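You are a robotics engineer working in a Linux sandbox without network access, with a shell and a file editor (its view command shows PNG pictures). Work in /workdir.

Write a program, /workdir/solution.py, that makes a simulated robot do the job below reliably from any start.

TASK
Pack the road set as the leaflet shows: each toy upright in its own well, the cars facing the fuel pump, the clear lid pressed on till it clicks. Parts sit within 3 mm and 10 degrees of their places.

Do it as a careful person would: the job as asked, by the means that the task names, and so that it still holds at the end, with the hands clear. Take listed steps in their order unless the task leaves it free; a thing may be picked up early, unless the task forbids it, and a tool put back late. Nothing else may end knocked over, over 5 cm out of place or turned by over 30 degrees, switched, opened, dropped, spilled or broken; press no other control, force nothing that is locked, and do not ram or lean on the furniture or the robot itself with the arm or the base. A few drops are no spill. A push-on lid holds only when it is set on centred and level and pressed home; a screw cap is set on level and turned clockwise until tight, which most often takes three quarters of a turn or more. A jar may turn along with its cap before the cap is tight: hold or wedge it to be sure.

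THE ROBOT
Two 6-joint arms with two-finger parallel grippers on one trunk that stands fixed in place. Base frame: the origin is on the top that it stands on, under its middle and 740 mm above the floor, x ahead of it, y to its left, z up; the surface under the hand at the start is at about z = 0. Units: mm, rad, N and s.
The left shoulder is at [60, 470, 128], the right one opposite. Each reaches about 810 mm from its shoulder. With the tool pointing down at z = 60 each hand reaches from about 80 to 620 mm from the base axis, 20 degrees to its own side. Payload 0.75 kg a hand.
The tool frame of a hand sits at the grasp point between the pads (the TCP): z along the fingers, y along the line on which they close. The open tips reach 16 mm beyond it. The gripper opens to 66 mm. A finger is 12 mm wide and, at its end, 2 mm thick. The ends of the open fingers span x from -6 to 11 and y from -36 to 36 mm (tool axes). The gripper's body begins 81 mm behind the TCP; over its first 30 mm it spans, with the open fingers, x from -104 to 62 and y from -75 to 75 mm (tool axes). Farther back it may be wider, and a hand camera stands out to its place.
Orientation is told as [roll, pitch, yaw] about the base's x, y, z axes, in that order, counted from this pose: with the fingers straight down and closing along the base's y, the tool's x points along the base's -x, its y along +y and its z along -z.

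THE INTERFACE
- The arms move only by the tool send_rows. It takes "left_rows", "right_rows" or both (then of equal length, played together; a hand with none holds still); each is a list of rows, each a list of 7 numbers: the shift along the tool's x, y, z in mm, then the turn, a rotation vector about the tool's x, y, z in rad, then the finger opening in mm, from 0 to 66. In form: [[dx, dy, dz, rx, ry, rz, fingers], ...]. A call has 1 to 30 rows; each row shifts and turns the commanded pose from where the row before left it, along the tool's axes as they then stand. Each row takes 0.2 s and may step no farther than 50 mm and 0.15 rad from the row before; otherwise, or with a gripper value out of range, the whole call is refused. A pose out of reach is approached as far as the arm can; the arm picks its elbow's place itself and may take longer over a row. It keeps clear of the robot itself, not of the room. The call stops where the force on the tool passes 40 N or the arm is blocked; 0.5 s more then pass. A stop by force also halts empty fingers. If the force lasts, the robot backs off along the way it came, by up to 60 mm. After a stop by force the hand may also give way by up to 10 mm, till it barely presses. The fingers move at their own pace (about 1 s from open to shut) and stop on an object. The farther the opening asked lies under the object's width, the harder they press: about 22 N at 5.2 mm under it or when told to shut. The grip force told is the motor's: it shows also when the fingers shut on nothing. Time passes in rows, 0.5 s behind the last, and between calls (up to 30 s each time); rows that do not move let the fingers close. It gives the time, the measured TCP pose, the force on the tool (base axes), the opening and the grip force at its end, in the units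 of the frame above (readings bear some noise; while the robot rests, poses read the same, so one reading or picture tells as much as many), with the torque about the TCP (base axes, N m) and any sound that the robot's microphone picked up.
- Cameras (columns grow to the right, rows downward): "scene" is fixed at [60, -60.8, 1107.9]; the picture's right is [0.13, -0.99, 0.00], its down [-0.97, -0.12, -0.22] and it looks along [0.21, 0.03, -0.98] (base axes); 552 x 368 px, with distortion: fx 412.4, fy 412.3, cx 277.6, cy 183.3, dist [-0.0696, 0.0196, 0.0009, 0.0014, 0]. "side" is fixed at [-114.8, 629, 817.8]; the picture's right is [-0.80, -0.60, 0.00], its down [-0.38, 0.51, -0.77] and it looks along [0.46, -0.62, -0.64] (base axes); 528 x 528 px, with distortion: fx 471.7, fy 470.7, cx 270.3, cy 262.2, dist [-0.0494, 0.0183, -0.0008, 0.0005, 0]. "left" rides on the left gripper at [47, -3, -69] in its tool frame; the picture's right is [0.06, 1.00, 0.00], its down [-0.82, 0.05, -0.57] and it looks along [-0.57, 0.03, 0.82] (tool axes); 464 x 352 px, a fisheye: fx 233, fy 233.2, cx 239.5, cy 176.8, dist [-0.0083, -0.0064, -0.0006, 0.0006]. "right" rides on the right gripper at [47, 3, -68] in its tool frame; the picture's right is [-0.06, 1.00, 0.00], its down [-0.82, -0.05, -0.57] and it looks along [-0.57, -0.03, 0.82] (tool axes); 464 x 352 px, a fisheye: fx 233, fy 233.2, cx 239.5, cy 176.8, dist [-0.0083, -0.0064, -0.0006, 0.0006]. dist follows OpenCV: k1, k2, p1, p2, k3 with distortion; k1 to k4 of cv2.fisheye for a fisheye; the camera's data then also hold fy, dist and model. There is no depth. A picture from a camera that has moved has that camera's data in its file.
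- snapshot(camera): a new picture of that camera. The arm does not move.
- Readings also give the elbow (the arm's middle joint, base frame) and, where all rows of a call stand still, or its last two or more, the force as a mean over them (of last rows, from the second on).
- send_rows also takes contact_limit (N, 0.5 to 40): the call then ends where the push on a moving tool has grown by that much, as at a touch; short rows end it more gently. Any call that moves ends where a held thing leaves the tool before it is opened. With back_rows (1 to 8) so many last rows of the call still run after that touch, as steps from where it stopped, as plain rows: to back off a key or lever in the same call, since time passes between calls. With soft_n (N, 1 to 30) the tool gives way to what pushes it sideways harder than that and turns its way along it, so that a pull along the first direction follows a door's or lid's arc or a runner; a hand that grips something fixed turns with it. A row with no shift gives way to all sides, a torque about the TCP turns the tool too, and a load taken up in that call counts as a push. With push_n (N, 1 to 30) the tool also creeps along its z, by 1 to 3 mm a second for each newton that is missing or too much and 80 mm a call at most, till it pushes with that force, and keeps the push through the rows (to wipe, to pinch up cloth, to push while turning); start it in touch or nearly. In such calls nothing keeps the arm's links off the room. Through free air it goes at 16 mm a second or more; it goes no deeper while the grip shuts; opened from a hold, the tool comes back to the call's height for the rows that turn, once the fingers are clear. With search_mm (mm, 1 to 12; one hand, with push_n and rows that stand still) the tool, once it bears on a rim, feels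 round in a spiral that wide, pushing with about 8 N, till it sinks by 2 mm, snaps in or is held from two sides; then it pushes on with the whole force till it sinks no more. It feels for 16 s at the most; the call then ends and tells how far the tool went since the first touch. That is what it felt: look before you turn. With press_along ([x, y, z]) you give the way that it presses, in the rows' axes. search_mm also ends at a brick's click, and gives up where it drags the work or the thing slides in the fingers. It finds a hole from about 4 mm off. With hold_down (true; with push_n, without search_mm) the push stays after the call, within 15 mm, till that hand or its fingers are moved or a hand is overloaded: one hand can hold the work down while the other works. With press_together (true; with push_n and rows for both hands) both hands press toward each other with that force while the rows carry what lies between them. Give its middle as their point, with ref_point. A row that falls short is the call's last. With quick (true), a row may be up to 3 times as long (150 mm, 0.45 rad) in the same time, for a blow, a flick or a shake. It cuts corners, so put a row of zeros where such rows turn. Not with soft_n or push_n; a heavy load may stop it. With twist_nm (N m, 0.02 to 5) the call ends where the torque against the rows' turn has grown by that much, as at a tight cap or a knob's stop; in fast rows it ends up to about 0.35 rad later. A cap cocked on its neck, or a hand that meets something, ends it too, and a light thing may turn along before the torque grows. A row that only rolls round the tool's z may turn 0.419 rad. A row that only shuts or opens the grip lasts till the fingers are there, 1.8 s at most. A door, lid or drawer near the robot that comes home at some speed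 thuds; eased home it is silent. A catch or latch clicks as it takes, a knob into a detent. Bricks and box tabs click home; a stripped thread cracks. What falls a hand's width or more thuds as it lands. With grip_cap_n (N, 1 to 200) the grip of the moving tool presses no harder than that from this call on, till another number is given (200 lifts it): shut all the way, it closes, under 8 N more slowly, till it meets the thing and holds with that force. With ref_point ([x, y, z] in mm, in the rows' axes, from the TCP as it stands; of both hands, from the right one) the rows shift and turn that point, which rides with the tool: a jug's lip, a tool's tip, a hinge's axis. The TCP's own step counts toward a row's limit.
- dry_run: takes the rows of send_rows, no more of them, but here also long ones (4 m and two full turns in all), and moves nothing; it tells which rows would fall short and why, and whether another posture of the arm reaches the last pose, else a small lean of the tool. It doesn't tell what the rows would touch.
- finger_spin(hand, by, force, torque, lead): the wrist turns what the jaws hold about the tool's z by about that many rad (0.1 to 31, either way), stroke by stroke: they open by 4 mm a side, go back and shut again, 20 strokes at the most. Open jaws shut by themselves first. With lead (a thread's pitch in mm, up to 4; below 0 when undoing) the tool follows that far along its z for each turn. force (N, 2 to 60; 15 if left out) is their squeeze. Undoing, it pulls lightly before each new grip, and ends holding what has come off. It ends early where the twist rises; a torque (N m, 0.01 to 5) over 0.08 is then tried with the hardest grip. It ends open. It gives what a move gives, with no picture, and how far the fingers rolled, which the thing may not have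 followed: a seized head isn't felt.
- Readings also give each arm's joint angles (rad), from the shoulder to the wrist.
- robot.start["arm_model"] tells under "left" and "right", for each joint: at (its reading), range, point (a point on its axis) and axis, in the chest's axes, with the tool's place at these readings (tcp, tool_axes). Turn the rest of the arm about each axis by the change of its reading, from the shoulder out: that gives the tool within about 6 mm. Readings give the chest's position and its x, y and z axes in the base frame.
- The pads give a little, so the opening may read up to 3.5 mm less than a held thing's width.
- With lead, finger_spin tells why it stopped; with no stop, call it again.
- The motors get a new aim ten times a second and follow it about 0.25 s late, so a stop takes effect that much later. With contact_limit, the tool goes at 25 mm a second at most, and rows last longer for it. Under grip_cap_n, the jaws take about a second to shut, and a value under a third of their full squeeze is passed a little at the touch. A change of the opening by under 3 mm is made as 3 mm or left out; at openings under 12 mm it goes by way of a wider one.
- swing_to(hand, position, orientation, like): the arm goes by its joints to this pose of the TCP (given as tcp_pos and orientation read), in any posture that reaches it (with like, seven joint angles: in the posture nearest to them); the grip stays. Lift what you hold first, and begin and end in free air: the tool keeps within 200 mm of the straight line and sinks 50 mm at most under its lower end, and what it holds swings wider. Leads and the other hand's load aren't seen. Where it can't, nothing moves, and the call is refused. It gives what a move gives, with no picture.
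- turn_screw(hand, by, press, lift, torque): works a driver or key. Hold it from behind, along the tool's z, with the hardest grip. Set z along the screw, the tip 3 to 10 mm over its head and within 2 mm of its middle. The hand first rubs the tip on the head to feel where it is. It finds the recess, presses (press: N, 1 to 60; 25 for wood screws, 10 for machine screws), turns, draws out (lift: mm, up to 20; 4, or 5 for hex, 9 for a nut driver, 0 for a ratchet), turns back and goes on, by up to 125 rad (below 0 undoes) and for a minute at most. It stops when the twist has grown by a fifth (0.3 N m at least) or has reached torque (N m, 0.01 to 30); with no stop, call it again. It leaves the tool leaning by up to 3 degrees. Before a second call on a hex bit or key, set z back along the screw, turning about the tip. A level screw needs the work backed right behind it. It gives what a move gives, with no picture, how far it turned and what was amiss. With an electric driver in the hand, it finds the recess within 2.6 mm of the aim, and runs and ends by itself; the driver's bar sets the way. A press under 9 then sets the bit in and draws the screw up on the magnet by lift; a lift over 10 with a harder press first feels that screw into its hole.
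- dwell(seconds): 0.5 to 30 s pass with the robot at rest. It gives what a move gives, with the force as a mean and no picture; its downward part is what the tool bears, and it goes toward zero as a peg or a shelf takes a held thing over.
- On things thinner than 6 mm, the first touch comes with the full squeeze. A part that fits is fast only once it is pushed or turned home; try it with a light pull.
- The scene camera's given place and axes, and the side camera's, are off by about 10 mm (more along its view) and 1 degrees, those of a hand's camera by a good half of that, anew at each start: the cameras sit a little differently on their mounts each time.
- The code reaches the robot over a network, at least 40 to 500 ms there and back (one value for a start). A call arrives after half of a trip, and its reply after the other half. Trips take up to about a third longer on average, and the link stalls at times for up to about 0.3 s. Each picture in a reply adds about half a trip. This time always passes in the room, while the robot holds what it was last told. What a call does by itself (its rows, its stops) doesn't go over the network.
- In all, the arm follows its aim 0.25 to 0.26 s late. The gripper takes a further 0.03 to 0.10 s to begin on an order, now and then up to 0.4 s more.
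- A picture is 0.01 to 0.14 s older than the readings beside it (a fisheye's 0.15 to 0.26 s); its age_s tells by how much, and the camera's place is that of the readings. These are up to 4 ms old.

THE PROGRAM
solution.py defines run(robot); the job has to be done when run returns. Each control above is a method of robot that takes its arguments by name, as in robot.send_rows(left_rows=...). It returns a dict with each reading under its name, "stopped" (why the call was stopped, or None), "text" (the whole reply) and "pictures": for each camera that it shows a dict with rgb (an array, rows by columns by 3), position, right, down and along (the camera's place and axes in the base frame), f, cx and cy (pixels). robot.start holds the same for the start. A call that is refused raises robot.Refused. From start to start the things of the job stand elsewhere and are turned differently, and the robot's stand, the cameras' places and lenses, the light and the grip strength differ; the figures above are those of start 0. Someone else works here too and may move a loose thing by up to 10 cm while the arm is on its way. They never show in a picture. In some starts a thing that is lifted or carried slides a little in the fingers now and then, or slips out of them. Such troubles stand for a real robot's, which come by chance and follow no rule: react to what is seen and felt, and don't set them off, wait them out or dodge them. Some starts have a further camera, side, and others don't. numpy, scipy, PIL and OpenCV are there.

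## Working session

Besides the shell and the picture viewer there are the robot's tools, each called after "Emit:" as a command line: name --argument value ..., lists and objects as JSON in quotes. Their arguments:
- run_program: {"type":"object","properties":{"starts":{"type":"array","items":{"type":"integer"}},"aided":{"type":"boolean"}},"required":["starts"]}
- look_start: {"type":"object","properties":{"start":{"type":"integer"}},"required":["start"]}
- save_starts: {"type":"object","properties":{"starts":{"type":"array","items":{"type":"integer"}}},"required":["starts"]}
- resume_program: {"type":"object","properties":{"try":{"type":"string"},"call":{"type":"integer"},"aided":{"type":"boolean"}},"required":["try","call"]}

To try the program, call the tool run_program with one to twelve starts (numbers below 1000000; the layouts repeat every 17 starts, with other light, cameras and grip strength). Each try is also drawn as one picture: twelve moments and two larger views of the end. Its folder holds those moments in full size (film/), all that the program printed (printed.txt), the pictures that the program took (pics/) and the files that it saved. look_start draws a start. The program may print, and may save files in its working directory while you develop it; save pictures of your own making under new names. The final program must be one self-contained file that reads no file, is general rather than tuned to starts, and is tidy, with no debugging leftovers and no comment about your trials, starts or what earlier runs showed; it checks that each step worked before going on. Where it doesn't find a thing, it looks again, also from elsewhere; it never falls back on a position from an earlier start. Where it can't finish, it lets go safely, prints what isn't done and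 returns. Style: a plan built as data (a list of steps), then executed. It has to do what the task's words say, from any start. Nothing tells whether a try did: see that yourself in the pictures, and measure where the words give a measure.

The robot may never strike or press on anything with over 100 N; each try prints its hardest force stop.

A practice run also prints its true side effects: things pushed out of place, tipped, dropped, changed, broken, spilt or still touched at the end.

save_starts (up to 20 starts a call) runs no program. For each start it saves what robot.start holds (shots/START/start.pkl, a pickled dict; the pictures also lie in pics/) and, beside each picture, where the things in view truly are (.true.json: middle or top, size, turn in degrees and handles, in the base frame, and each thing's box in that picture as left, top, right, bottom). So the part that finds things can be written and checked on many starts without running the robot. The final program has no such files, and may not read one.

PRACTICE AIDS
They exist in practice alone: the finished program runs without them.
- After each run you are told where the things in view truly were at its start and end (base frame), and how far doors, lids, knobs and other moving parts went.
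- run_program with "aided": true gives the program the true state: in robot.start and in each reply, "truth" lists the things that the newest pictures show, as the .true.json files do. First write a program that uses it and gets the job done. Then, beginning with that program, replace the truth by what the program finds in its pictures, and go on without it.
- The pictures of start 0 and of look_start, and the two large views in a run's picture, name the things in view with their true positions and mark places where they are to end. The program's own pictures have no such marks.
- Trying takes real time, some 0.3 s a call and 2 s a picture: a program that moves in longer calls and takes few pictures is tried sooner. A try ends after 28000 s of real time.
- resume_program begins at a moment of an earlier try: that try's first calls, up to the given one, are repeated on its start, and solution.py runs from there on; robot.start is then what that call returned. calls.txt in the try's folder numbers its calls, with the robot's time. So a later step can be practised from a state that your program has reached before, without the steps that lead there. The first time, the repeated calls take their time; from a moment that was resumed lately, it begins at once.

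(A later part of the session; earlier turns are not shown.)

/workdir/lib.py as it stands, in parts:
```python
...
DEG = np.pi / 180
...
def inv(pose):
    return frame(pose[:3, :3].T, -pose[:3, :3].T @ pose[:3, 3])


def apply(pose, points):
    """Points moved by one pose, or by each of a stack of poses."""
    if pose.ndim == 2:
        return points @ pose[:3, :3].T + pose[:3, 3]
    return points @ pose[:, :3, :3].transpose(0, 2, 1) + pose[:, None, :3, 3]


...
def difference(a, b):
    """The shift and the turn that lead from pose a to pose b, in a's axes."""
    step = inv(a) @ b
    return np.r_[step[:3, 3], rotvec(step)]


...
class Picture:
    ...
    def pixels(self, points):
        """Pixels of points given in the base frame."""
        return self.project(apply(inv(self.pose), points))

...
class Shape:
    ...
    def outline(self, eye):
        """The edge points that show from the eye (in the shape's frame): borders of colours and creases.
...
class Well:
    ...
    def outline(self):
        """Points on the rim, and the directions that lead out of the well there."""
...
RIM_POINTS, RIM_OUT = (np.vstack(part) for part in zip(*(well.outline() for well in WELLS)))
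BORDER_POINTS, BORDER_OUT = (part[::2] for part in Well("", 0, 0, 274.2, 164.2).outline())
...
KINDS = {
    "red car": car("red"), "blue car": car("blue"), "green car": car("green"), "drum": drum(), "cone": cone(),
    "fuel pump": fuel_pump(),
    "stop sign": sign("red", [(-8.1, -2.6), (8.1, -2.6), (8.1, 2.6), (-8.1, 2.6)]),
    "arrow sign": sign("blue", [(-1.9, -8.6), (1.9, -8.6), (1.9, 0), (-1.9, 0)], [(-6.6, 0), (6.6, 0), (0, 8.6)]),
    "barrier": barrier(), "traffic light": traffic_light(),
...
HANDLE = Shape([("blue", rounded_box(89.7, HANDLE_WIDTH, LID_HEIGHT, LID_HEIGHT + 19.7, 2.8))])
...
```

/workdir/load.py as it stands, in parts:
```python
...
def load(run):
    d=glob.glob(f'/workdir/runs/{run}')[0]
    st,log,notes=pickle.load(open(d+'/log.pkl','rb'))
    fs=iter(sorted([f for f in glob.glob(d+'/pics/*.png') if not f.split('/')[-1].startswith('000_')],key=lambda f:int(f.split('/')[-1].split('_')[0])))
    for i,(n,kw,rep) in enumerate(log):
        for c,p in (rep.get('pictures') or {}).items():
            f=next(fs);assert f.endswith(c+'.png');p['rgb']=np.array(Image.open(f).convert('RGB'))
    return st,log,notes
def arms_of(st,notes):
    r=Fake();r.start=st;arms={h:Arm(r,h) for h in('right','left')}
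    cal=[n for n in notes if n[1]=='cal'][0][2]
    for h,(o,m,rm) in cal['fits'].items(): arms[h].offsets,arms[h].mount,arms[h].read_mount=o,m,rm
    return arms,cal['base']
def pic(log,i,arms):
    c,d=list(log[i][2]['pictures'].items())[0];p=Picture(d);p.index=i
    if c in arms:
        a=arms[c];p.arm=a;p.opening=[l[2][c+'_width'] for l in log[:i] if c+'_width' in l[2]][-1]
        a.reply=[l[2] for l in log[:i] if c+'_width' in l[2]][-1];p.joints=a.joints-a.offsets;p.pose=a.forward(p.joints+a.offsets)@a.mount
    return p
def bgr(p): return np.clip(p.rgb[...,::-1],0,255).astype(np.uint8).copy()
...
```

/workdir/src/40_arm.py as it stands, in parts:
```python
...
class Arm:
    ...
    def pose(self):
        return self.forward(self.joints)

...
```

Emit:
run_program --starts '[2,3,8,12]' --aided true

```text
start 2: the program ran to its end; ended at 995 s after 473 calls; force stops 0; side effects: none; picture: runs/013_start2/film.png
truly, at the start (base frame, mm): road set base middle [354.0, 20.0, 20.0], turned -90.0 degrees; traffic cone middle [485.0, 36.0, 31.0], turned -22.0 degrees; traffic cone middle [481.0, -321.0, 31.0], turned -172.0 degrees; traffic cone middle [377.0, -325.0, 31.0], turned 8.0 degrees; traffic cone middle [348.0, -428.0, 31.0], turned 79.0 degrees; stop sign middle [378.0, -200.0, 37.0], turned -120.0 degrees; arrow sign middle [490.0, -372.0, 37.0], turned -16.0 degrees; road barrier middle [484.0, -102.0, 28.0], turned -120.0 degrees; toy drum middle [493.0, -263.0, 28.0], turned -1.0 degrees; road barrier middle [350.0, -375.0, 28.0], turned -3.0 degrees; toy drum middle [425.0, -383.0, 28.0], turned 99.0 degrees; traffic light middle [343.0, -281.0, 39.0], turned -180.0 degrees; little red car middle [207.0, -332.0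, 24.0], turned 4.0 degrees; little blue car middle [216.0, -96.0, 24.0], turned -170.0 degrees; little green car middle [110.0, 54.0, 15.0], turned 90.0 degrees; fuel pump middle [226.0, -222.0, 37.0], turned 87.0 degrees
truly, at the end (base frame, mm): road set base middle [354.0, 20.0, 20.0], turned -90.0 degrees; traffic cone middle [408.0, 130.0, 35.0], turned 0.0 degrees; traffic cone middle [408.0, -89.0, 35.0], turned 0.0 degrees; traffic cone middle [408.0, -45.0, 35.0], turned -180.0 degrees; traffic cone middle [408.0, 87.0, 35.0], turned 91.0 degrees; stop sign middle [408.0, 43.0, 41.0], turned 90.0 degrees; arrow sign middle [407.0, -3.0, 41.0], turned 90.0 degrees; road barrier middle [354.0, 119.0, 32.0], turned -90.0 degrees; toy drum middle [354.0, -23.0, 32.0], turned -79.0 degrees; road barrier middle [355.0, -77.0, 32.0], turned 90.0 degrees; toy drum middle [354.0, 65.0, 32.0], turned 52.0 degrees; traffic light middle [354.0, 19.0, 43.0], turned 0.0 degrees; little red car middle [300.0, 119.0, 28.0], turned -90.0 degrees; little blue car middle [300.0, 48.0, 30.0], turned -90.0 degrees; little green car middle [300.0, -26.0, 30.0], turned -90.0 degrees; fuel pump middle [301.0, -89.0, 41.0], turned 90.0 degrees
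pack toy 2 of the leaflet's step 4: the drum would not go into its well
pack toy 2 of the leaflet's step 4: the drum is not where it was
press the lid on: the base is not where it was
press the lid on: the base is not where it was
The set is packed and the lid has clicked home.

start 3: the program ran to its end; ended at 1700 s after 672 calls; force stops 0; side effects: none; picture: runs/013_start3/film.png
truly, at the start (base frame, mm): road set base middle [354.0, 20.0, 20.0], turned -90.0 degrees; traffic cone middle [473.0, -164.0, 31.0], turned -140.0 degrees; traffic cone middle [454.0, -248.0, 31.0], turned -93.0 degrees; traffic cone middle [420.0, -425.0, 31.0], turned 152.0 degrees; traffic cone middle [387.0, -358.0, 31.0], turned 16.0 degrees; stop sign middle [394.0, -166.0, 37.0], turned -57.0 degrees; arrow sign middle [413.0, -286.0, 37.0], turned -12.0 degrees; road barrier middle [459.0, -209.0, 28.0], turned -179.0 degrees; toy drum middle [532.0, -248.0, 13.0], turned -90.0 degrees; road barrier middle [304.0, -295.0, 28.0], turned -84.0 degrees; toy drum middle [494.0, -454.0, 13.0], turned 0.0 degrees; traffic light middle [496.0, -325.0, 39.0], turned 129.0 degrees; little red car middle [209.0, -113.0, 24.0], turned -37.0 degrees; little blue car middle [122.0, -44.0, 15.0], turned -154.0 degrees; little green car middle [205.0, -34.0, 24.0], turned 159.0 degrees; fuel pump middle [127.0, -186.0, 11.0], turned 13.0 degrees
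truly, at the end (base frame, mm): road set base middle [353.0, 20.0, 20.0], turned -90.0 degrees; traffic cone middle [407.0, -90.0, 35.0], turned -90.0 degrees; traffic cone middle [408.0, -46.0, 35.0], turned -90.0 degrees; traffic cone middle [407.0, 130.0, 35.0], turned -92.0 degrees; traffic cone middle [408.0, 85.0, 35.0], turned 0.0 degrees; stop sign middle [406.0, 42.0, 41.0], turned -90.0 degrees; arrow sign middle [408.0, -2.0, 41.0], turned 90.0 degrees; road barrier middle [353.0, -78.0, 32.0], turned -90.0 degrees; toy drum middle [354.0, -25.0, 32.0], turned -80.0 degrees; road barrier middle [354.0, 118.0, 32.0], turned 89.0 degrees; toy drum middle [354.0, 65.0, 32.0], turned -122.0 degrees; traffic light middle [354.0, 20.0, 43.0], turned -90.0 degrees; little red car middle [298.0, 118.0, 28.0], turned -90.0 degrees; little blue car middle [299.0, 46.0, 28.0], turned -91.0 degrees; little green car middle [298.0, -27.0, 28.0], turned -89.0 degrees; fuel pump middle [298.0, -90.0, 41.0], turned 90.0 degrees
pack toy 1 of the leaflet's step 1: the cone would not go into its well
pack toy 1 of the leaflet's step 1: the base is not where it was
pack toy 3 of the leaflet's step 5: the base is not where it was
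press the lid on: the base is not where it was
press the lid on: the right arm was stopped: stopped in row 3 (right hand): the held thing left the tool; the commanded pose is now the measured one
press the lid on: the base is not where it was
press the lid on: the base is not where it was
press the lid on: the base is not where it was
press the lid on: the base is not where it was
press the lid on: the base is not where it was
press the lid on: the base is not where it was
Not done: press the lid on
Toys not packed: none

start 8: the program ran to its end; ended at 1404 s after 624 calls; force stops 0; side effects: none; picture: runs/013_start8/film.png
truly, at the start (base frame, mm): road set base middle [406.0, 43.0, 20.0], turned 92.0 degrees; traffic cone middle [497.0, -217.0, 31.0], turned -22.0 degrees; traffic cone middle [454.0, -248.0, 31.0], turned -93.0 degrees; traffic cone middle [429.0, -316.0, 31.0], turned -55.0 degrees; traffic cone middle [474.0, -399.0, 31.0], turned 61.0 degrees; stop sign middle [480.0, -143.0, 37.0], turned -50.0 degrees; arrow sign middle [430.0, -364.0, 37.0], turned -5.0 degrees; road barrier middle [321.0, -149.0, 28.0], turned -50.0 degrees; toy drum middle [335.0, -298.0, 28.0], turned 125.0 degrees; road barrier middle [341.0, -358.0, 28.0], turned 90.0 degrees; toy drum middle [371.0, -428.0, 28.0], turned -167.0 degrees; traffic light middle [298.0, -406.0, 39.0], turned -165.0 degrees; little red car middle [219.0, -331.0, 24.0], turned 79.0 degrees; little blue car middle [144.0, 71.0, 15.0], turned 40.0 degrees; little green car middle [143.0, -161.0, 13.0], turned 97.0 degrees; fuel pump middle [123.0, -317.0, 28.0], turned -22.0 degrees
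truly, at the end (base frame, mm): road set base middle [406.0, 43.0, 20.0], turned 92.0 degrees; traffic cone middle [221.0, -51.0, 31.0], turned 150.0 degrees; traffic cone middle [232.0, -162.0, 31.0], turned 54.0 degrees; traffic cone middle [225.0, 58.0, 31.0], turned -164.0 degrees; traffic cone middle [347.0, 150.0, 35.0], turned 92.0 degrees; stop sign middle [352.0, 18.0, 41.0], turned 92.0 degrees; arrow sign middle [352.0, 63.0, 41.0], turned 91.0 degrees; road barrier middle [402.0, 141.0, 32.0], turned 92.0 degrees; toy drum middle [405.0, 86.0, 32.0], turned 112.0 degrees; road barrier middle [410.0, -55.0, 32.0], turned -88.0 degrees; toy drum middle [407.0, -2.0, 32.0], turned 174.0 degrees; traffic light middle [406.0, 42.0, 43.0], turned -178.0 degrees; little red car middle [463.0, -54.0, 28.0], turned 92.0 degrees; little blue car middle [462.0, 19.0, 30.0], turned 92.0 degrees; little green car middle [459.0, 89.0, 30.0], turned 92.0 degrees; fuel pump middle [456.0, 154.0, 41.0], turned -88.0 degrees
pack toy 4 of the leaflet's step 5: the red car would not go into its well
check that each toy sits in its well: the traffic light is not where it was
check that each toy sits in its well: the base is not where it was
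check that each toy sits in its well: the base is not where it was
check that each toy sits in its well: the cone would not go into its well
Not done: check that each toy sits in its well; press the lid on
Toys not packed: cone, cone, cone, green car

start 12: the program ran to its end; ended at 1542 s after 612 calls; force stops 0; side effects: none; picture: runs/013_start12/film.png
truly, at the start (base frame, mm): road set base middle [341.0, 16.0, 20.0], turned -90.0 degrees; traffic cone middle [471.0, -73.0, 31.0], turned -169.0 degrees; traffic cone middle [454.0, -322.0, 31.0], turned 151.0 degrees; traffic cone middle [511.0, -262.0, 22.0], turned -176.0 degrees; traffic cone middle [425.0, -370.0, 31.0], turned -48.0 degrees; stop sign middle [391.0, -168.0, 37.0], turned 165.0 degrees; arrow sign middle [458.0, -425.0, 37.0], turned 21.0 degrees; road barrier middle [300.0, -211.0, 28.0], turned -48.0 degrees; toy drum middle [406.0, -318.0, 28.0], turned -72.0 degrees; road barrier middle [350.0, -312.0, 28.0], turned -38.0 degrees; toy drum middle [330.0, -464.0, 13.0], turned -179.0 degrees; traffic light middle [305.0, -365.0, 39.0], turned 129.0 degrees; little red car middle [210.0, -377.0, 24.0], turned 55.0 degrees; little blue car middle [184.0, -97.0, 24.0], turned 101.0 degrees; little green car middle [131.0, -267.0, 15.0], turned 24.0 degrees; fuel pump middle [295.0, -481.0, 8.0], turned 39.0 degrees
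truly, at the end (base frame, mm): road set base middle [341.0, 16.0, 20.0], turned -90.0 degrees; traffic cone middle [397.0, 126.0, 35.0], turned -90.0 degrees; traffic cone middle [395.0, -50.0, 35.0], turned -91.0 degrees; traffic cone middle [395.0, -94.0, 35.0], turned -2.0 degrees; traffic cone middle [397.0, 82.0, 35.0], turned -90.0 degrees; stop sign middle [396.0, 38.0, 41.0], turned -90.0 degrees; arrow sign middle [396.0, -6.0, 41.0], turned 90.0 degrees; road barrier middle [341.0, -83.0, 32.0], turned 89.0 degrees; toy drum middle [343.0, 61.0, 32.0], turned 120.0 degrees; road barrier middle [343.0, 114.0, 32.0], turned 89.0 degrees; toy drum middle [342.0, -27.0, 32.0], turned -35.0 degrees; traffic light middle [342.0, 16.0, 43.0], turned -1.0 degrees; little red car middle [289.0, 115.0, 28.0], turned -90.0 degrees; little blue car middle [288.0, 43.0, 30.0], turned -90.0 degrees; little green car middle [287.0, -30.0, 28.0], turned -90.0 degrees; fuel pump middle [287.0, -94.0, 41.0], turned 90.0 degrees
pack toy 1 of the leaflet's step 3: there is no way into the well for the barrier
pack toy 1 of the leaflet's step 4: the drum would not go into its well
pack toy 4 of the leaflet's step 5: the fuel pump does not sit in its well
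press the lid on: the base is not where it was
press the lid on: the base is not where it was
press the lid on: the base is not where it was
press the lid on: the left arm was stopped: stopped in row 3 (left hand): the held thing left the tool; the commanded pose is now the measured one
press the lid on: the base is not where it was
press the lid on: the base is not where it was
press the lid on: the base is not where it was
press the lid on: the base is not where it was
Not done: press the lid on
Toys not packed: none
```

```bash
cd /workdir && python su.py '013*'; cat > fin.py <<'EOF'
from lib import *
import pickle,sys,glob
# last truth of each run: toys' offsets from their seats
for run in sorted(glob.glob('runs/'+sys.argv[1])):
    st,log,notes=pickle.load(open(run+'/log.pkl','rb'))
    T=[l[2]['truth'] for l in log if l[0]=='snapshot' and l[2].get('truth')]
    out={}
    for tr in T[-12:]:
        for t in tr:
            if 'car' in t['name'] or t['tilt']>1: out[(t['name'],round(t['centre'][1]/20))]=(t['name'][-9:],t['centre'][2],t['tilt'],t['foot_top_z'])
    print(run,list(out.values()))
EOF
python fin.py '013*'
```

```text
runs/013_start12 transfers 27 staged 2
  196 barrier r ro-30 [-12.3 -0.0 8.8|-1 20 0]
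     210 !! there is no way into the well for the barrier
  278 drum r ro-15 [-0.9 0.0 9.8|0 1 0] [-1.5 0.1 9.8|-0 0 1] [-4.0 1.2 9.3|1 2 -0]
     305 !! the drum would not go into its well
  406 fuel pu r ro52 [0.3 -0.7 2.2|-0 0 -1] IN
     422 !! the fuel pump does not sit in its well
     445 stock min drum:0.46 blue car:0.52 cone:0.55 missing []
  445 lid l ro10 h
     456 !! the base is not where it was
     467 stock min traffic light:0.41 cone:0.49 cone:0.52 missing []
  467 lid l ro10 h
     477 !! the base is not where it was
     488 stock min traffic light:0.44 fuel pump:0.54 cone:0.55 missing []
  488 lid l ro10 h
     498 !! the base is not where it was
     509 stock min traffic light:0.46 cone:0.54 cone:0.54 missing []
  509 lid l ro10
     515 !! the left arm was stopped: stopped in row 3 (left hand): the held thing left the tool; the 
  526 lid l ro10 h
     536 !! the base is not where it was
     547 stock min traffic light:0.41 cone:0.50 blue car:0.53 missing []
  547 lid l ro10 h
     557 !! the base is not where it was
     568 stock min traffic light:0.45 cone:0.53 blue car:0.53 missing []
  568 lid l ro10 h
     578 !! the base is not where it was
  590 lid l ro10 h
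     600 !! the base is not where it was
     611 stock min traffic light:0.46 cone:0.48 cone:0.54 missing []
runs/013_start2 transfers 20 staged 0
  235 drum r ro-8 [15.2 -0.9 12.5|-1 -33 1] [-1.6 2.1 14.1|0 1 -0] [-1.7 2.4 14.7|1 1 -0]
     264 !! the drum would not go into its well
  279 drum r ro-0
     281 !! the drum is not where it was
     385 stock min green car:0.45 cone:0.45 traffic light:0.45 missing []
  385 lid l ro-10 h h
     397 !! the base is not where it was
     408 stock min green car:0.49 drum:0.53 traffic light:0.54 missing []
  408 lid l ro-10 h h h h h
     427 !! the base is not where it was
     438 stock min traffic light:0.46 green car:0.46 cone:0.53 missing []
  438 lid l ro-10 h h h h h [-1.0 -4.7 7.5|-0 1 1] h h h h [-1.5 0.4 0.7|0 0 0] press:snap
runs/013_start3 transfers 27 staged 1
  65 cone r ro38 [-3.9 3.0 2.4|1 2 -0] [-3.9 1.7 3.0|2 4 0] [-4.1 1.5 3.1|2 3 0]
     94 !! the cone would not go into its well
  109 cone l ro-38
     122 !! the base is not where it was
  153 cone r ro-30 [0.0 3.2 12.3|0 -0 -0] [0.3 0.5 1.8|-0 1 -0] IN
  210 stop si r ro-22 [-0.6 2.8 10.8|1 1 -0] [0.1 -1.1 2.7|0 -0 -0] IN
  388 green c r ro-0
     401 !! the base is not where it was
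  433 fuel pu r ro-45 [-4.8 4.6 9.4|1 1 -0] [-0.8 1.8 4.3|0 -0 0] IN
     474 stock min cone:0.51 cone:0.54 drum:0.54 missing []
  474 lid l ro10 h
     485 !! the base is not where it was
     497 stock min traffic light:0.56 cone:0.58 drum:0.63 missing ['cone']
  512 cone r ro-0
     518 !! the right arm was stopped: stopped in row 3 (right hand): the held thing left the tool; th
  544 lid l ro10
     553 !! the base is not where it was
  565 lid l ro10 h
     575 !! the base is not where it was
     586 stock min traffic light:0.46 cone:0.46 drum:0.51 missing []
  586 lid l ro10 h
     596 !! the base is not where it was
  608 lid l ro10 h
     618 !! the base is not where it was
     629 stock min traffic light:0.45 cone:0.50 cone:0.54 missing []
  629 lid l ro10 h
     639 !! the base is not where it was
     650 stock min cone:0.48 traffic light:0.49 cone:0.52 missing []
  650 lid l ro10 h
     660 !! the base is not where it was
     671 stock min cone:0.45 traffic light:0.45 cone:0.48 missing []
runs/013_start8 transfers 23 staged 2
  133 arrow s r ro-22 [0.7 -4.4 12.7|-1 -1 -0] [0.5 0.1 4.4|0 -0 0] IN
  175 barrier l ro-30 [-1.0 2.3 9.3|-0 0 -0] [-2.2 2.0 9.6|-0 0 -0] [1.4 0.8 3.7|-0 0 -0] IN
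  244 drum r ro-30 [-1.1 -5.2 11.1|-1 -0 -0] [-0.5 -0.9 0.8|0 1 -0] IN
  296 fuel pu l ro-0 [-4.5 -2.9 10.8|-1 0 0] [-0.8 -0.9 5.9|0 -0 -0] IN
  337 green c l ro-0 [-2.7 2.3 8.6|-0 -2 -0] [-2.4 0.1 4.3|0 1 -1] IN
  378 red car r ro-8 [2.6 0.4 8.9|-1 -1 0] [1.8 1.0 8.6|-0 -1 0] [2.4 0.5 7.9|0 -1 0]
     406 !! the red car would not go into its well
     446 stock min cone:0.38 cone:0.41 green car:0.43 missing []
  446 traffic l ro-8
     448 !! the traffic light is not where it was
     500 stock min traffic light:0.35 blue car:0.39 cone:0.42 missing ['cone']
  500 cone r ro-0
     515 !! the base is not where it was
  540 cone l ro52
     550 !! the base is not where it was
  579 cone l ro-15 [-5.0 -0.1 17.5|-0 0 -0] [-4.0 -1.9 17.0|-0 -0 -0] [-5.0 0.8 16.5|-1 -0 -1]
     607 !! the cone would not go into its well
runs/013_start12 [('e red car', 28.0, 0, [13.0, 42.0]), (' blue car', 30.0, 8, [12.0, 48.0]), ('green car', 28.0, 0, [13.0, 42.0])]
runs/013_start2 [('e red car', 28.0, 0, [13.0, 42.0]), (' blue car', 30.0, 9, [12.0, 49.0]), ('green car', 30.0, 8, [12.0, 48.0])]
runs/013_start3 [('e red car', 28.0, 0, [13.0, 42.0]), (' blue car', 28.0, 0, [13.0, 42.0]), ('green car', 28.0, 0, [13.0, 42.0])]
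runs/013_start8 [('e red car', 28.0, 0, [13.0, 42.0]), (' blue car', 30.0, 7, [12.0, 48.0]), ('green car', 30.0, 9, [12.0, 49.0]), ('ffic cone', 56.0, 12, [31.0, 81.0]), ('ffic cone', 46.0, 4, [23.0, 69.0]), ('ffic cone', 44.0, 2, [22.0, 67.0])]
```

```bash
cd /workdir && cat > b13.py <<'EOF'
from load import *
import sys
# base sightings with a low share
for run in sorted(glob.glob('runs/'+sys.argv[1])):
    st,log,notes=pickle.load(open(run+'/log.pkl','rb'));print(run)
    B=[(i,d) for i,t,d in notes if t=='base']
    print('  shares',np.percentile([d['share'] for i,d in B],[5,25,50,75]))
    print('  ',' '.join(f"{i}:{d['count']}/{d['share']:.2f}/{np.linalg.norm(difference(d['was'],d['pose'])[:2]):.1f}" for i,d in B if d['share']<.62))
EOF
python b13.py '013*'; cat > h3.py <<'EOF'
from load import *
import sys
# h3.py RUN:i ... raw pictures with the base's overlay
ims=[];S=1.5;cache={}
for a in sys.argv[1:]:
    run,want=a.split(':');want=int(want)
    if run not in cache: cache={run:load(run)}
    st,log,notes=cache[run];arms,base=arms_of(st,notes)
    k=max(i for i in range(want) if log[i][0]=='snapshot')
    p=pic(log,k,arms);im=cv2.resize(bgr(p),None,fx=S,fy=S,interpolation=cv2.INTER_CUBIC)
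    def dots(P,c):
        for x,y in (p.pixels(P)+.5)*S-.5:
            if abs(x)<2e3 and abs(y)<2e3: cv2.circle(im,(int(x*16),int(y*16)),9,c,-1,cv2.LINE_AA,4)
    for i,t,d in notes:
        if i==k+1 and t in('held','track'):
            kind=KINDS.get(d['name'],HANDLE);dots(apply(d['pose'],kind.outline(apply(inv(d['pose']),p.pose[:3,3]))[0]),(0,255,0))
        if i==k+1 and t=='base': dots(apply(d['pose'],RIM_POINTS),(255,0,255));dots(apply(d['pose'],BORDER_POINTS),(0,255,255))
    im=im[:-60,80:-80].copy();cv2.putText(im,a,(4,18),0,0.6,(0,0,255),2);ims.append(im)
n=3 if len(ims)!=4 else 2
while len(ims)%n: ims.append(ims[0]*0)
cv2.imwrite('v/h.png',np.vstack([np.hstack(ims[i:i+n]) for i in range(0,len(ims),n)]))
EOF
python h3.py 013_start12:456 013_start3:485 013_start3:122 013_start3:401 013_start8:515 013_start8:550
```

```text
runs/013_start12
  shares [0.35 0.78 0.94 0.97]
   456:14/0.26/0.4 477:17/0.31/0.6 498:19/0.32/0.7 536:20/0.35/0.7 557:29/0.50/0.6 578:18/0.32/0.7 600:22/0.38/0.6
runs/013_start2
  shares [0.71 0.87 0.92 0.96]
   397:35/0.57/1.5 427:35/0.56/1.1 467:38/0.60/2.3
runs/013_start3
  shares [0.39 0.83 0.93 0.97]
   122:51/0.52/0.3 401:36/0.51/1.3 485:17/0.30/1.1 553:36/0.55/1.5 573:43/0.61/0.7 575:18/0.33/0.2 596:19/0.35/0.4 616:44/0.62/1.1 618:20/0.37/0.8 639:16/0.29/0.7 660:23/0.42/0.6
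runs/013_start8
  shares [0.   0.85 0.92 0.97]
   389:0/0.00/0.0 391:0/0.00/0.0 396:0/0.00/0.0 398:0/0.00/0.0 403:0/0.00/0.0 405:0/0.00/0.0 431:0/0.00/0.0 485:61/0.58/1.8 515:28/0.57/0.3 550:66/0.58/5.6
```

View /workdir/v/h.png

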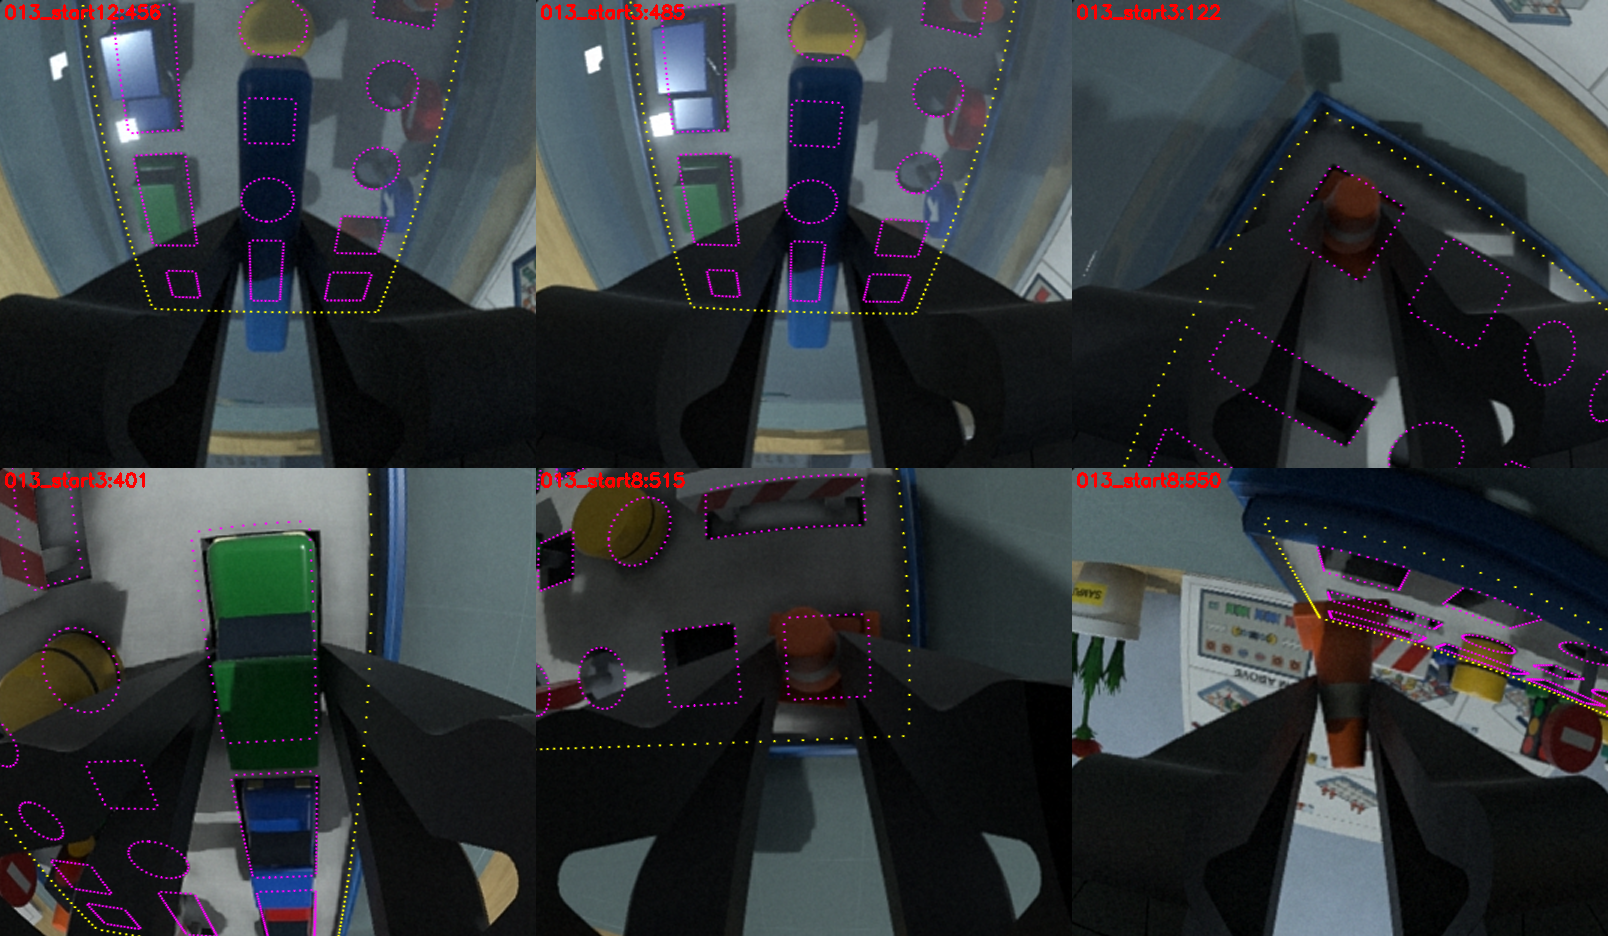

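```bash
cd /workdir && python - <<'EOF'
import pickle
for run,lo,hi in(('013_start3',65,94),('013_start2',235,264),('013_start12',196,210),('013_start12',278,305),('013_start8',378,406)):
    st,log,notes=pickle.load(open(f'runs/{run}/log.pkl','rb'))
    print(run,[(i,t[0]) for i,t,d in notes if lo<=i<=hi and t in('hover','seat')],[(i,[round(m,2) for m in d['merits']]) for i,t,d in notes if lo<=i<=hi and t=='held'])
EOF
cat tr.py
```

```text
013_start3 [(77, 'h'), (79, 's'), (84, 'h'), (86, 's'), (91, 'h'), (93, 's')] [(77, [np.float64(0.55), np.float64(0.46)]), (79, [np.float64(0.34), np.float64(0.36)]), (84, [np.float64(0.35), np.float64(0.47)]), (86, [np.float64(0.39), np.float64(0.4)]), (91, [np.float64(0.39), np.float64(0.44)]), (93, [np.float64(0.41), np.float64(0.47)])]
013_start2 [(247, 'h'), (249, 's'), (254, 'h'), (256, 's'), (261, 'h'), (263, 's')] [(247, [np.float64(0.51), np.float64(0.42)]), (249, [np.float64(0.43), np.float64(0.87)]), (254, [np.float64(0.97)]), (256, [np.float64(0.82)]), (261, [np.float64(0.95)]), (263, [np.float64(0.8)])]
013_start12 [(206, 'h'), (209, 's')] [(206, [np.float64(0.49), np.float64(0.35)]), (209, [np.float64(0.43), np.float64(0.51)])]
013_start12 [(288, 'h'), (290, 's'), (295, 'h'), (297, 's'), (302, 'h'), (304, 's')] [(288, [np.float64(0.41), np.float64(0.57)]), (290, [np.float64(0.83)]), (295, [np.float64(0.84)]), (297, [np.float64(0.73)]), (302, [np.float64(0.96)]), (304, [np.float64(0.65)])]
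013_start8 [(389, 'h'), (391, 's'), (396, 'h'), (398, 's'), (403, 'h'), (405, 's')] [(389, [np.float64(0.6)]), (391, [np.float64(0.63)]), (396, [np.float64(0.61)]), (398, [np.float64(0.65)]), (403, [np.float64(0.71)]), (405, [np.float64(0.7)])]
from lib import *
import pickle,sys,glob
np.set_printoptions(suppress=True,linewidth=250,formatter={'float':lambda x:f'{x:.1f}'})
NAME={'cone':'traffic cone','barrier':'road barrier','drum':'toy drum'}
def truth_off(log,i,d,base):
    T=log[i-1][2].get('truth') or []
    b=[t for t in T if t['name']=='road set base'];k=KINDS[d['name']]
    c=[t for t in T if t['name'].endswith(NAME.get(d['name'],d['name']))]
    if not b or not c: return None
    TB=frame(Z*b[0]['yaw']*DEG,np.r_[b[0]['centre'][:2],BASE_TOP])
    TB=frame(Z*heading(base),TB[:3,3]) if abs(wrap(heading(base)-heading(TB)))<0 else TB
    out=[]
    for key in('was','pose'):
        e=apply(inv(base)@d[key],k.centre);t=min(c,key=lambda t:np.linalg.norm(apply(inv(TB),np.array(t['centre']))-e))
        out.append(apply(inv(TB),np.array(t['centre']))-e)
    tilt=np.arccos((inv(base)@d['pose'])[2,2])/DEG
    return out[0],out[1],t['tilt'],tilt
if __name__=='__main__':
  for run in sorted(glob.glob('runs/'+sys.argv[1])):
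    st,log,notes=pickle.load(open(run+'/log.pkl','rb'));print(run);E=[]
    for n,(i,tag,d) in enumerate(notes):
        if tag=='held' and notes[n-1][1]=='base' and notes[n-1][0]==i:
            r=truth_off(log,i,d,notes[n-1][2]['pose'])
            if r:
                E.append(r[1])
                if np.linalg.norm(r[0])>float(sys.argv[2]) or np.linalg.norm(r[1])>float(sys.argv[2]) or abs(r[2]-r[3])>4: print(i,d['name'],'prior err',r[0],'fit err',r[1],'tilt',r[2],round(r[3]),np.array(d['merits'])*100)
    print('median',np.median(E,0),'mad',np.median(abs(E-np.median(E,0)),0))
```

```bash
cd /workdir && sed -i "s/if tag=='held' and notes/if tag=='held' and d['name']!='lid' and notes/" tr.py && python tr.py '013*' 3 | cut -c1-110; python h3.py 013_start3:79 013_start2:247 013_start2:256 013_start12:209 013_start12:290 013_start8:398
```

```text
runs/013_start12
94 cone prior err [1.0 0.2 -2.4] fit err [1.0 0.3 -2.9] tilt 17 14 [53.9 44.1]
96 cone prior err [1.5 0.5 -2.6] fit err [1.9 0.2 -2.8] tilt 4 1 [41.5 39.6]
158 cone prior err [-0.8 -0.7 -3.0] fit err [-0.4 -0.7 -2.5] tilt 2 2 [58.0 53.9]
190 arrow sign prior err [1.8 0.2 -5.3] fit err [0.4 0.1 -2.3] tilt 14 15 [40.3 44.2]
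209 barrier prior err [0.2 0.6 -0.4] fit err [6.7 0.8 -2.2] tilt 1 20 [42.9 51.5]
290 drum prior err [-0.2 0.1 -0.5] fit err [-0.4 0.0 -0.4] tilt 7 1 [82.9]
297 drum prior err [-0.6 0.9 -0.3] fit err [-0.7 0.9 -0.4] tilt 6 0 [73.4]
304 drum prior err [-1.4 1.0 -0.1] fit err [-0.7 1.0 0.1] tilt 8 2 [64.6]
335 drum prior err [-0.1 0.3 -0.8] fit err [-0.2 0.2 -0.7] tilt 5 0 [69.1]
median [-0.2 0.2 -1.1] mad [0.6 0.4 0.6]
runs/013_start2
231 drum prior err [-0.9 -0.1 -0.8] fit err [-1.3 -0.0 -0.5] tilt 6 1 [81.8]
249 drum prior err [0.1 0.9 -0.2] fit err [-6.0 0.8 -6.1] tilt 1 33 [43.3 87.2]
254 drum prior err [-7.6 1.0 -4.4] fit err [-7.6 0.9 -4.3] tilt 19 15 [97.4]
256 drum prior err [-8.2 0.8 -2.2] fit err [-8.6 1.0 -2.7] tilt 33 1 [82.2]
261 drum prior err [-7.9 1.4 -4.4] fit err [-7.5 1.1 -4.1] tilt 25 14 [95.1]
263 drum prior err [-6.9 -0.3 -2.7] fit err [-7.5 -0.2 -3.3] tilt 33 1 [79.8]
368 fuel pump prior err [-0.3 2.3 -3.2] fit err [-0.6 2.3 -3.3] tilt 1 1 [61.8]
median [-0.5 -0.0 -0.9] mad [0.5 0.4 0.8]
runs/013_start3
79 cone prior err [-0.2 -0.1 -1.0] fit err [2.2 -1.5 -2.0] tilt 1 2 [34.5 36.1]
84 cone prior err [2.6 -1.1 -3.1] fit err [1.0 -0.3 -0.9] tilt 14 15 [35.3 46.8]
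86 cone prior err [0.5 -0.8 -1.2] fit err [2.4 -2.0 -2.6] tilt 2 4 [38.9 40.3]
91 cone prior err [2.7 -1.5 -3.3] fit err [0.8 -0.3 -1.7] tilt 8 8 [39.2 43.8]
93 cone prior err [0.8 -1.5 -1.5] fit err [2.7 -2.7 -2.6] tilt 2 4 [40.9 46.6]
442 fuel pump prior err [3.0 0.5 -0.1] fit err [1.6 0.6 0.1] tilt 23 22 [62.7]
median [0.1 -0.3 -0.8] mad [0.7 0.4 0.7]
runs/013_start8
356 green car prior err [-2.2 0.9 2.0] fit err [-2.2 0.8 2.0] tilt 17 17 [63.2]
389 red car prior err [-3.5 -1.4 -3.9] fit err [-3.5 -0.7 -1.8] tilt 17 17 [59.8]
391 red car prior err [-4.5 -1.0 -2.5] fit err [-4.3 -1.1 -2.0] tilt 2 1 [63.2]
396 red car prior err [-3.3 -0.6 -1.9] fit err [-3.2 -0.6 -1.6] tilt 17 18 [60.5]
398 red car prior err [-3.6 -1.5 -1.9] fit err [-3.6 -1.6 -1.7] tilt 2 1 [64.6]
403 red car prior err [-3.8 -0.9 -1.4] fit err [-3.8 -1.1 -1.5] tilt 11 10 [70.7]
405 red car prior err [-4.2 -1.9 -1.3] fit err [-4.2 -2.0 -1.0] tilt 2 1 [69.9]
512 cone prior err [-0.1 -0.6 -3.9] fit err [-0.5 -0.4 -3.3] tilt 10 13 [7.8 34.5]
590 cone prior err [-0.7 0.1 -5.4] fit err [-1.2 0.3 -5.4] tilt 20 16 [50.8]
592 cone prior err [0.6 -0.0 -7.1] fit err [0.6 0.1 -7.1] tilt 4 0 [47.8 39.5]
597 cone prior err [-1.1 -1.3 -5.0] fit err [-1.1 -1.2 -5.0] tilt 16 17 [48.1 41.8]
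599 cone prior err [-0.2 -0.2 -6.7] fit err [-0.2 -0.3 -6.6] tilt 1 1 [41.7 38.5]
604 cone prior err [-1.1 0.3 -5.9] fit err [-1.2 0.2 -5.6] tilt 12 10 [50.9 42.6]
606 cone prior err [-0.2 -0.1 -6.2] fit err [-0.1 -0.1 -6.1] tilt 1 1 [39.0 28.8]
median [-0.2 -0.1 -1.0] mad [0.4 0.4 0.9]
```

View /workdir/v/h.png

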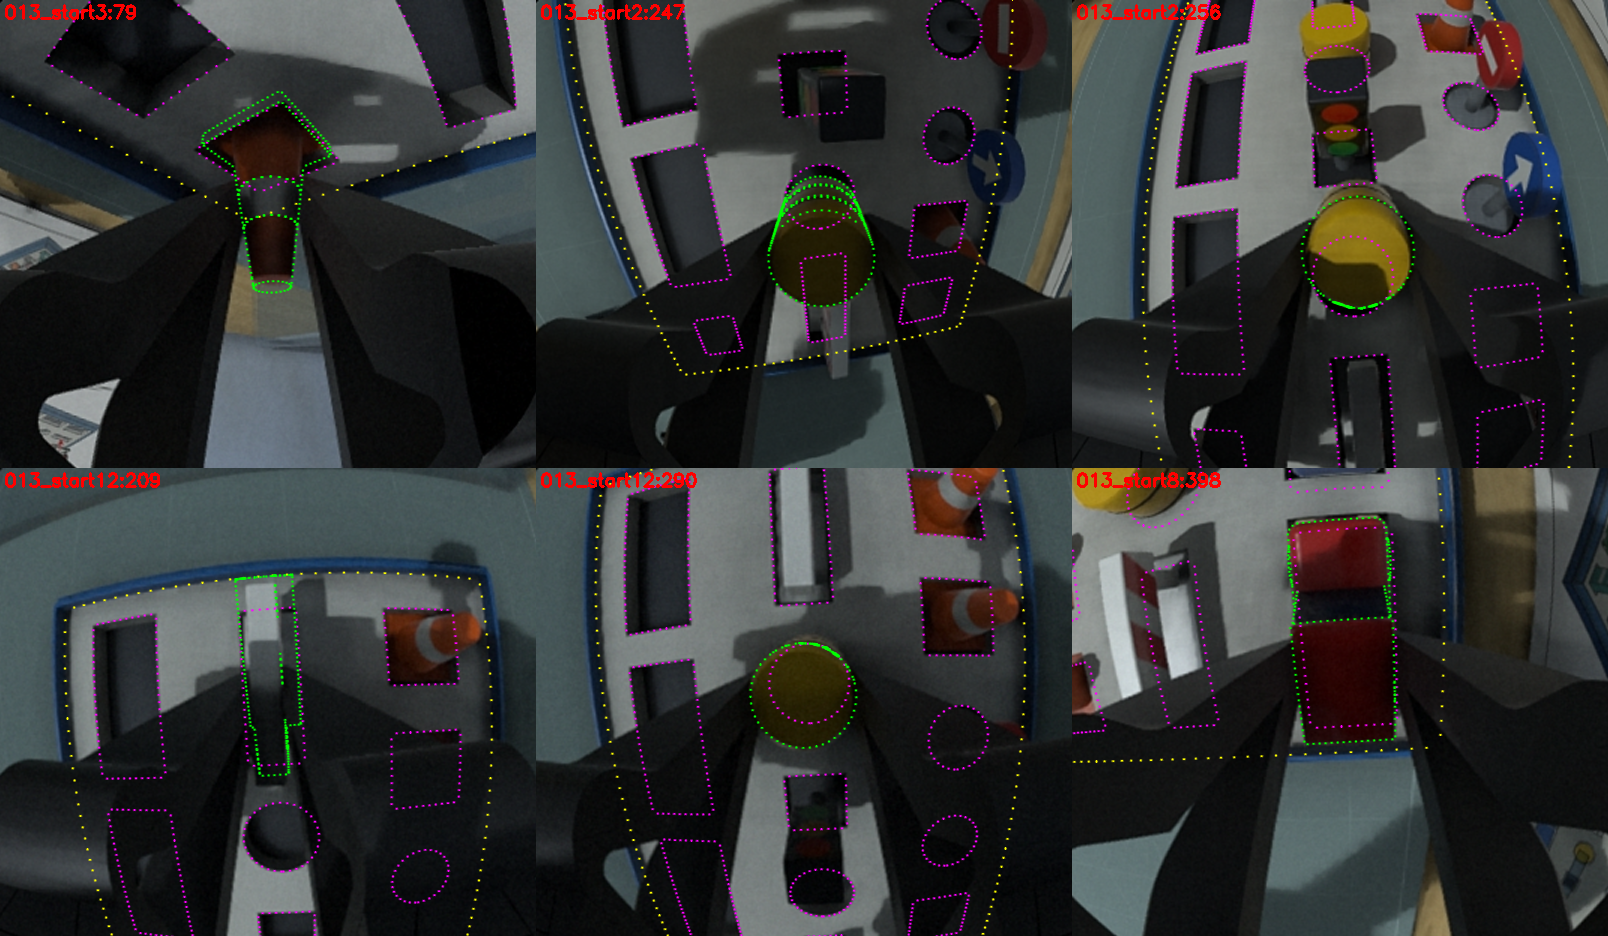

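```bash
cd /workdir && cat > c13.py <<'EOF'
from lib import *
import pickle,sys,glob
np.set_printoptions(suppress=True,linewidth=250,formatter={'float':lambda x:f'{x:.1f}'})
k=np.array([1,1,1,57.3,57.3,57.3])
for run in sorted(glob.glob('runs/'+sys.argv[1])):
    st,log,notes=pickle.load(open(run+'/log.pkl','rb'));print(run);name=''
    def tr(i):
        T=log[i-1][2].get('truth') or [];c=[t for t in T if t['name'].endswith(name)]
        return (c[0]['centre'][2],c[0]['tilt']) if c else None
    for i,t,d in notes:
        if t=='plan': name=d['name'];ro=round(-np.arcsin(d['tool'][2,0])/DEG)
        if 'car' not in name: continue
        if t=='hover': tilt=d['tilt']*57.3
        if t=='down': f=d['force']
        if t=='seat': s=(i,name,ro,'entry',tilt[:2],'F',np.array(f),d['off']*k,tr(i))
        if t=='released': rel=i
        if t=='track' and d['packed'] and d['views']==1 and d['name']==name and i==rel+1: print(*s,'->',tr(i),(difference(d['was'],d['pose'])*k)[[0,2,4]],round(d['merit'],2))
EOF
python c13.py '013*'; python c13.py '009*'
```

```text
runs/013_start12
368 red car -22 entry [-16.4 5.6] F [-2.9 -5.7 0.7] [-0.1 0.3 -0.8 -0.3 -0.1 -0.2] (28.0, 1) -> (28.0, 0) [-0.4 -0.1 0.2] 0.65
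385 blue car -8 entry [16.4 -5.6] F [1.3 4.5 -0.1] [-1.5 -0.3 4.5 0.3 1.0 0.2] (34.0, 2) -> (30.0, 8) [1.3 0.0 0.4] 0.59
402 green car 0 entry [16.4 5.6] F [-1.8 -2.8 1.5] [0.2 -0.4 2.5 -0.4 -0.9 -0.3] (32.0, 3) -> (28.0, 0) [0.8 -0.2 -0.0] 0.88
runs/013_start2
317 red car -22 entry [-16.4 5.6] F [-1.6 -5.4 0.5] [-0.2 0.9 0.2 0.2 -0.5 -0.4] (29.0, 1) -> (28.0, 0) [-0.2 0.0 0.1] 0.72
335 blue car -8 entry [16.4 -5.6] F [2.4 4.3 1.9] [-3.0 -0.0 5.3 0.2 1.3 -0.6] (34.0, 3) -> (31.0, 9) [0.5 -0.0 0.5] 0.53
351 green car 0 entry [-16.4 5.6] F [-2.6 -5.5 2.9] [-1.0 0.9 4.3 -0.2 0.2 -0.2] (33.0, 1) -> (30.0, 8) [2.3 0.0 0.1] 0.54
runs/013_start3
368 red car 15 entry [-16.4 5.6] F [1.7 -1.6 -1.0] [2.0 -1.4 4.2 0.3 -0.5 -0.1] (33.0, 2) -> (28.0, 0) [-0.4 -0.2 -0.0] 0.82
384 blue car 0 entry [16.4 -5.6] F [-1.1 2.0 2.6] [0.6 -1.1 2.5 -0.2 0.4 -0.1] (32.0, 2) -> (28.0, 0) [-0.5 -0.0 0.2] 0.69
429 green car 0 entry [16.4 5.6] F [-2.0 -3.5 0.3] [-1.0 0.1 -0.4 -0.3 -0.1 0.5] (28.0, 2) -> (28.0, 0) [0.6 -0.0 0.0] 0.88
runs/013_start8
358 green car 0 entry [-16.4 -5.6] F [-4.8 5.1 4.0] [-2.4 0.1 4.3 0.2 1.0 -0.5] (34.0, 3) -> (31.0, 9) [2.0 -0.0 0.6] 0.59
374 blue car -15 entry [-9.8 -3.3] F [-2.5 2.4 3.2] [-1.6 0.3 6.0 -0.2 -0.4 -0.5] (34.0, 0) -> (30.0, 8) [1.6 0.0 0.4] 0.66
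433 red car -8 entry [-16.4 -5.6] F [-3.4 -2.1 0.6] [-1.5 1.1 0.6 -0.2 0.1 0.6] (29.0, 2) -> (28.0, 0) [-0.1 0.1 0.2] 0.83
runs/009_start2
291 red car -22 entry [-16.4 5.6] F [-2.1 -5.3 -0.1] [1.3 0.1 -0.1 0.3 -0.8 0.5] (29.0, 1) -> (28.0, 0) [0.6 -0.1 0.1] 0.68
335 blue car -8 entry [16.4 -5.6] F [2.3 5.2 0.3] [-0.8 -0.4 3.0 -0.2 0.4 0.2] (33.0, 2) -> (28.0, 0) [-0.4 -0.1 0.2] 0.7
403 green car 0 entry [16.4 5.6] F [-1.4 -2.1 0.5] [-1.0 -0.6 1.3 0.0 -0.2 0.3] (30.0, 3) -> (28.0, 0) [0.7 -0.0 0.1] 0.83
runs/009_start20
459 red car -15 entry [-16.4 -5.6] F [0.7 -0.3 3.0] [-0.1 0.2 0.2 0.2 -0.6 0.2] (28.0, 1) -> (28.0, 0) [-0.4 0.0 -0.1] 0.85
476 blue car 0 entry [16.4 -5.6] F [0.8 0.5 0.3] [1.1 -0.5 0.4 -0.3 -0.6 -0.1] (30.0, 1) -> (28.0, 0) [-0.1 0.0 -0.1] 0.77
493 green car 0 entry [16.4 5.6] F [-1.9 -3.9 0.6] [0.2 -0.3 4.1 -0.6 -0.1 -0.5] (33.0, 2) -> (28.0, 0) [0.8 -0.0 0.1] 0.87
runs/009_start5
399 red car -22 entry [-16.4 5.6] F [-1.7 -6.9 -0.5] [-0.6 -0.1 -0.3 -0.2 0.3 0.0] (29.0, 1) -> (28.0, 0) [-0.4 -0.1 0.1] 0.77
430 blue car 0 entry [16.4 -5.6] F [-2.1 3.4 1.6] [0.4 -0.7 1.6 -0.2 -0.6 -0.0] (29.0, 4) -> (28.0, 0) [0.7 -0.1 0.2] 0.74
446 green car -15 entry [16.4 -5.6] F [-2.6 6.9 3.4] [0.1 -0.2 2.7 -0.2 0.8 -0.1] (28.0, 1) -> (28.0, 0) [0.7 -0.0 0.4] 0.75
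```

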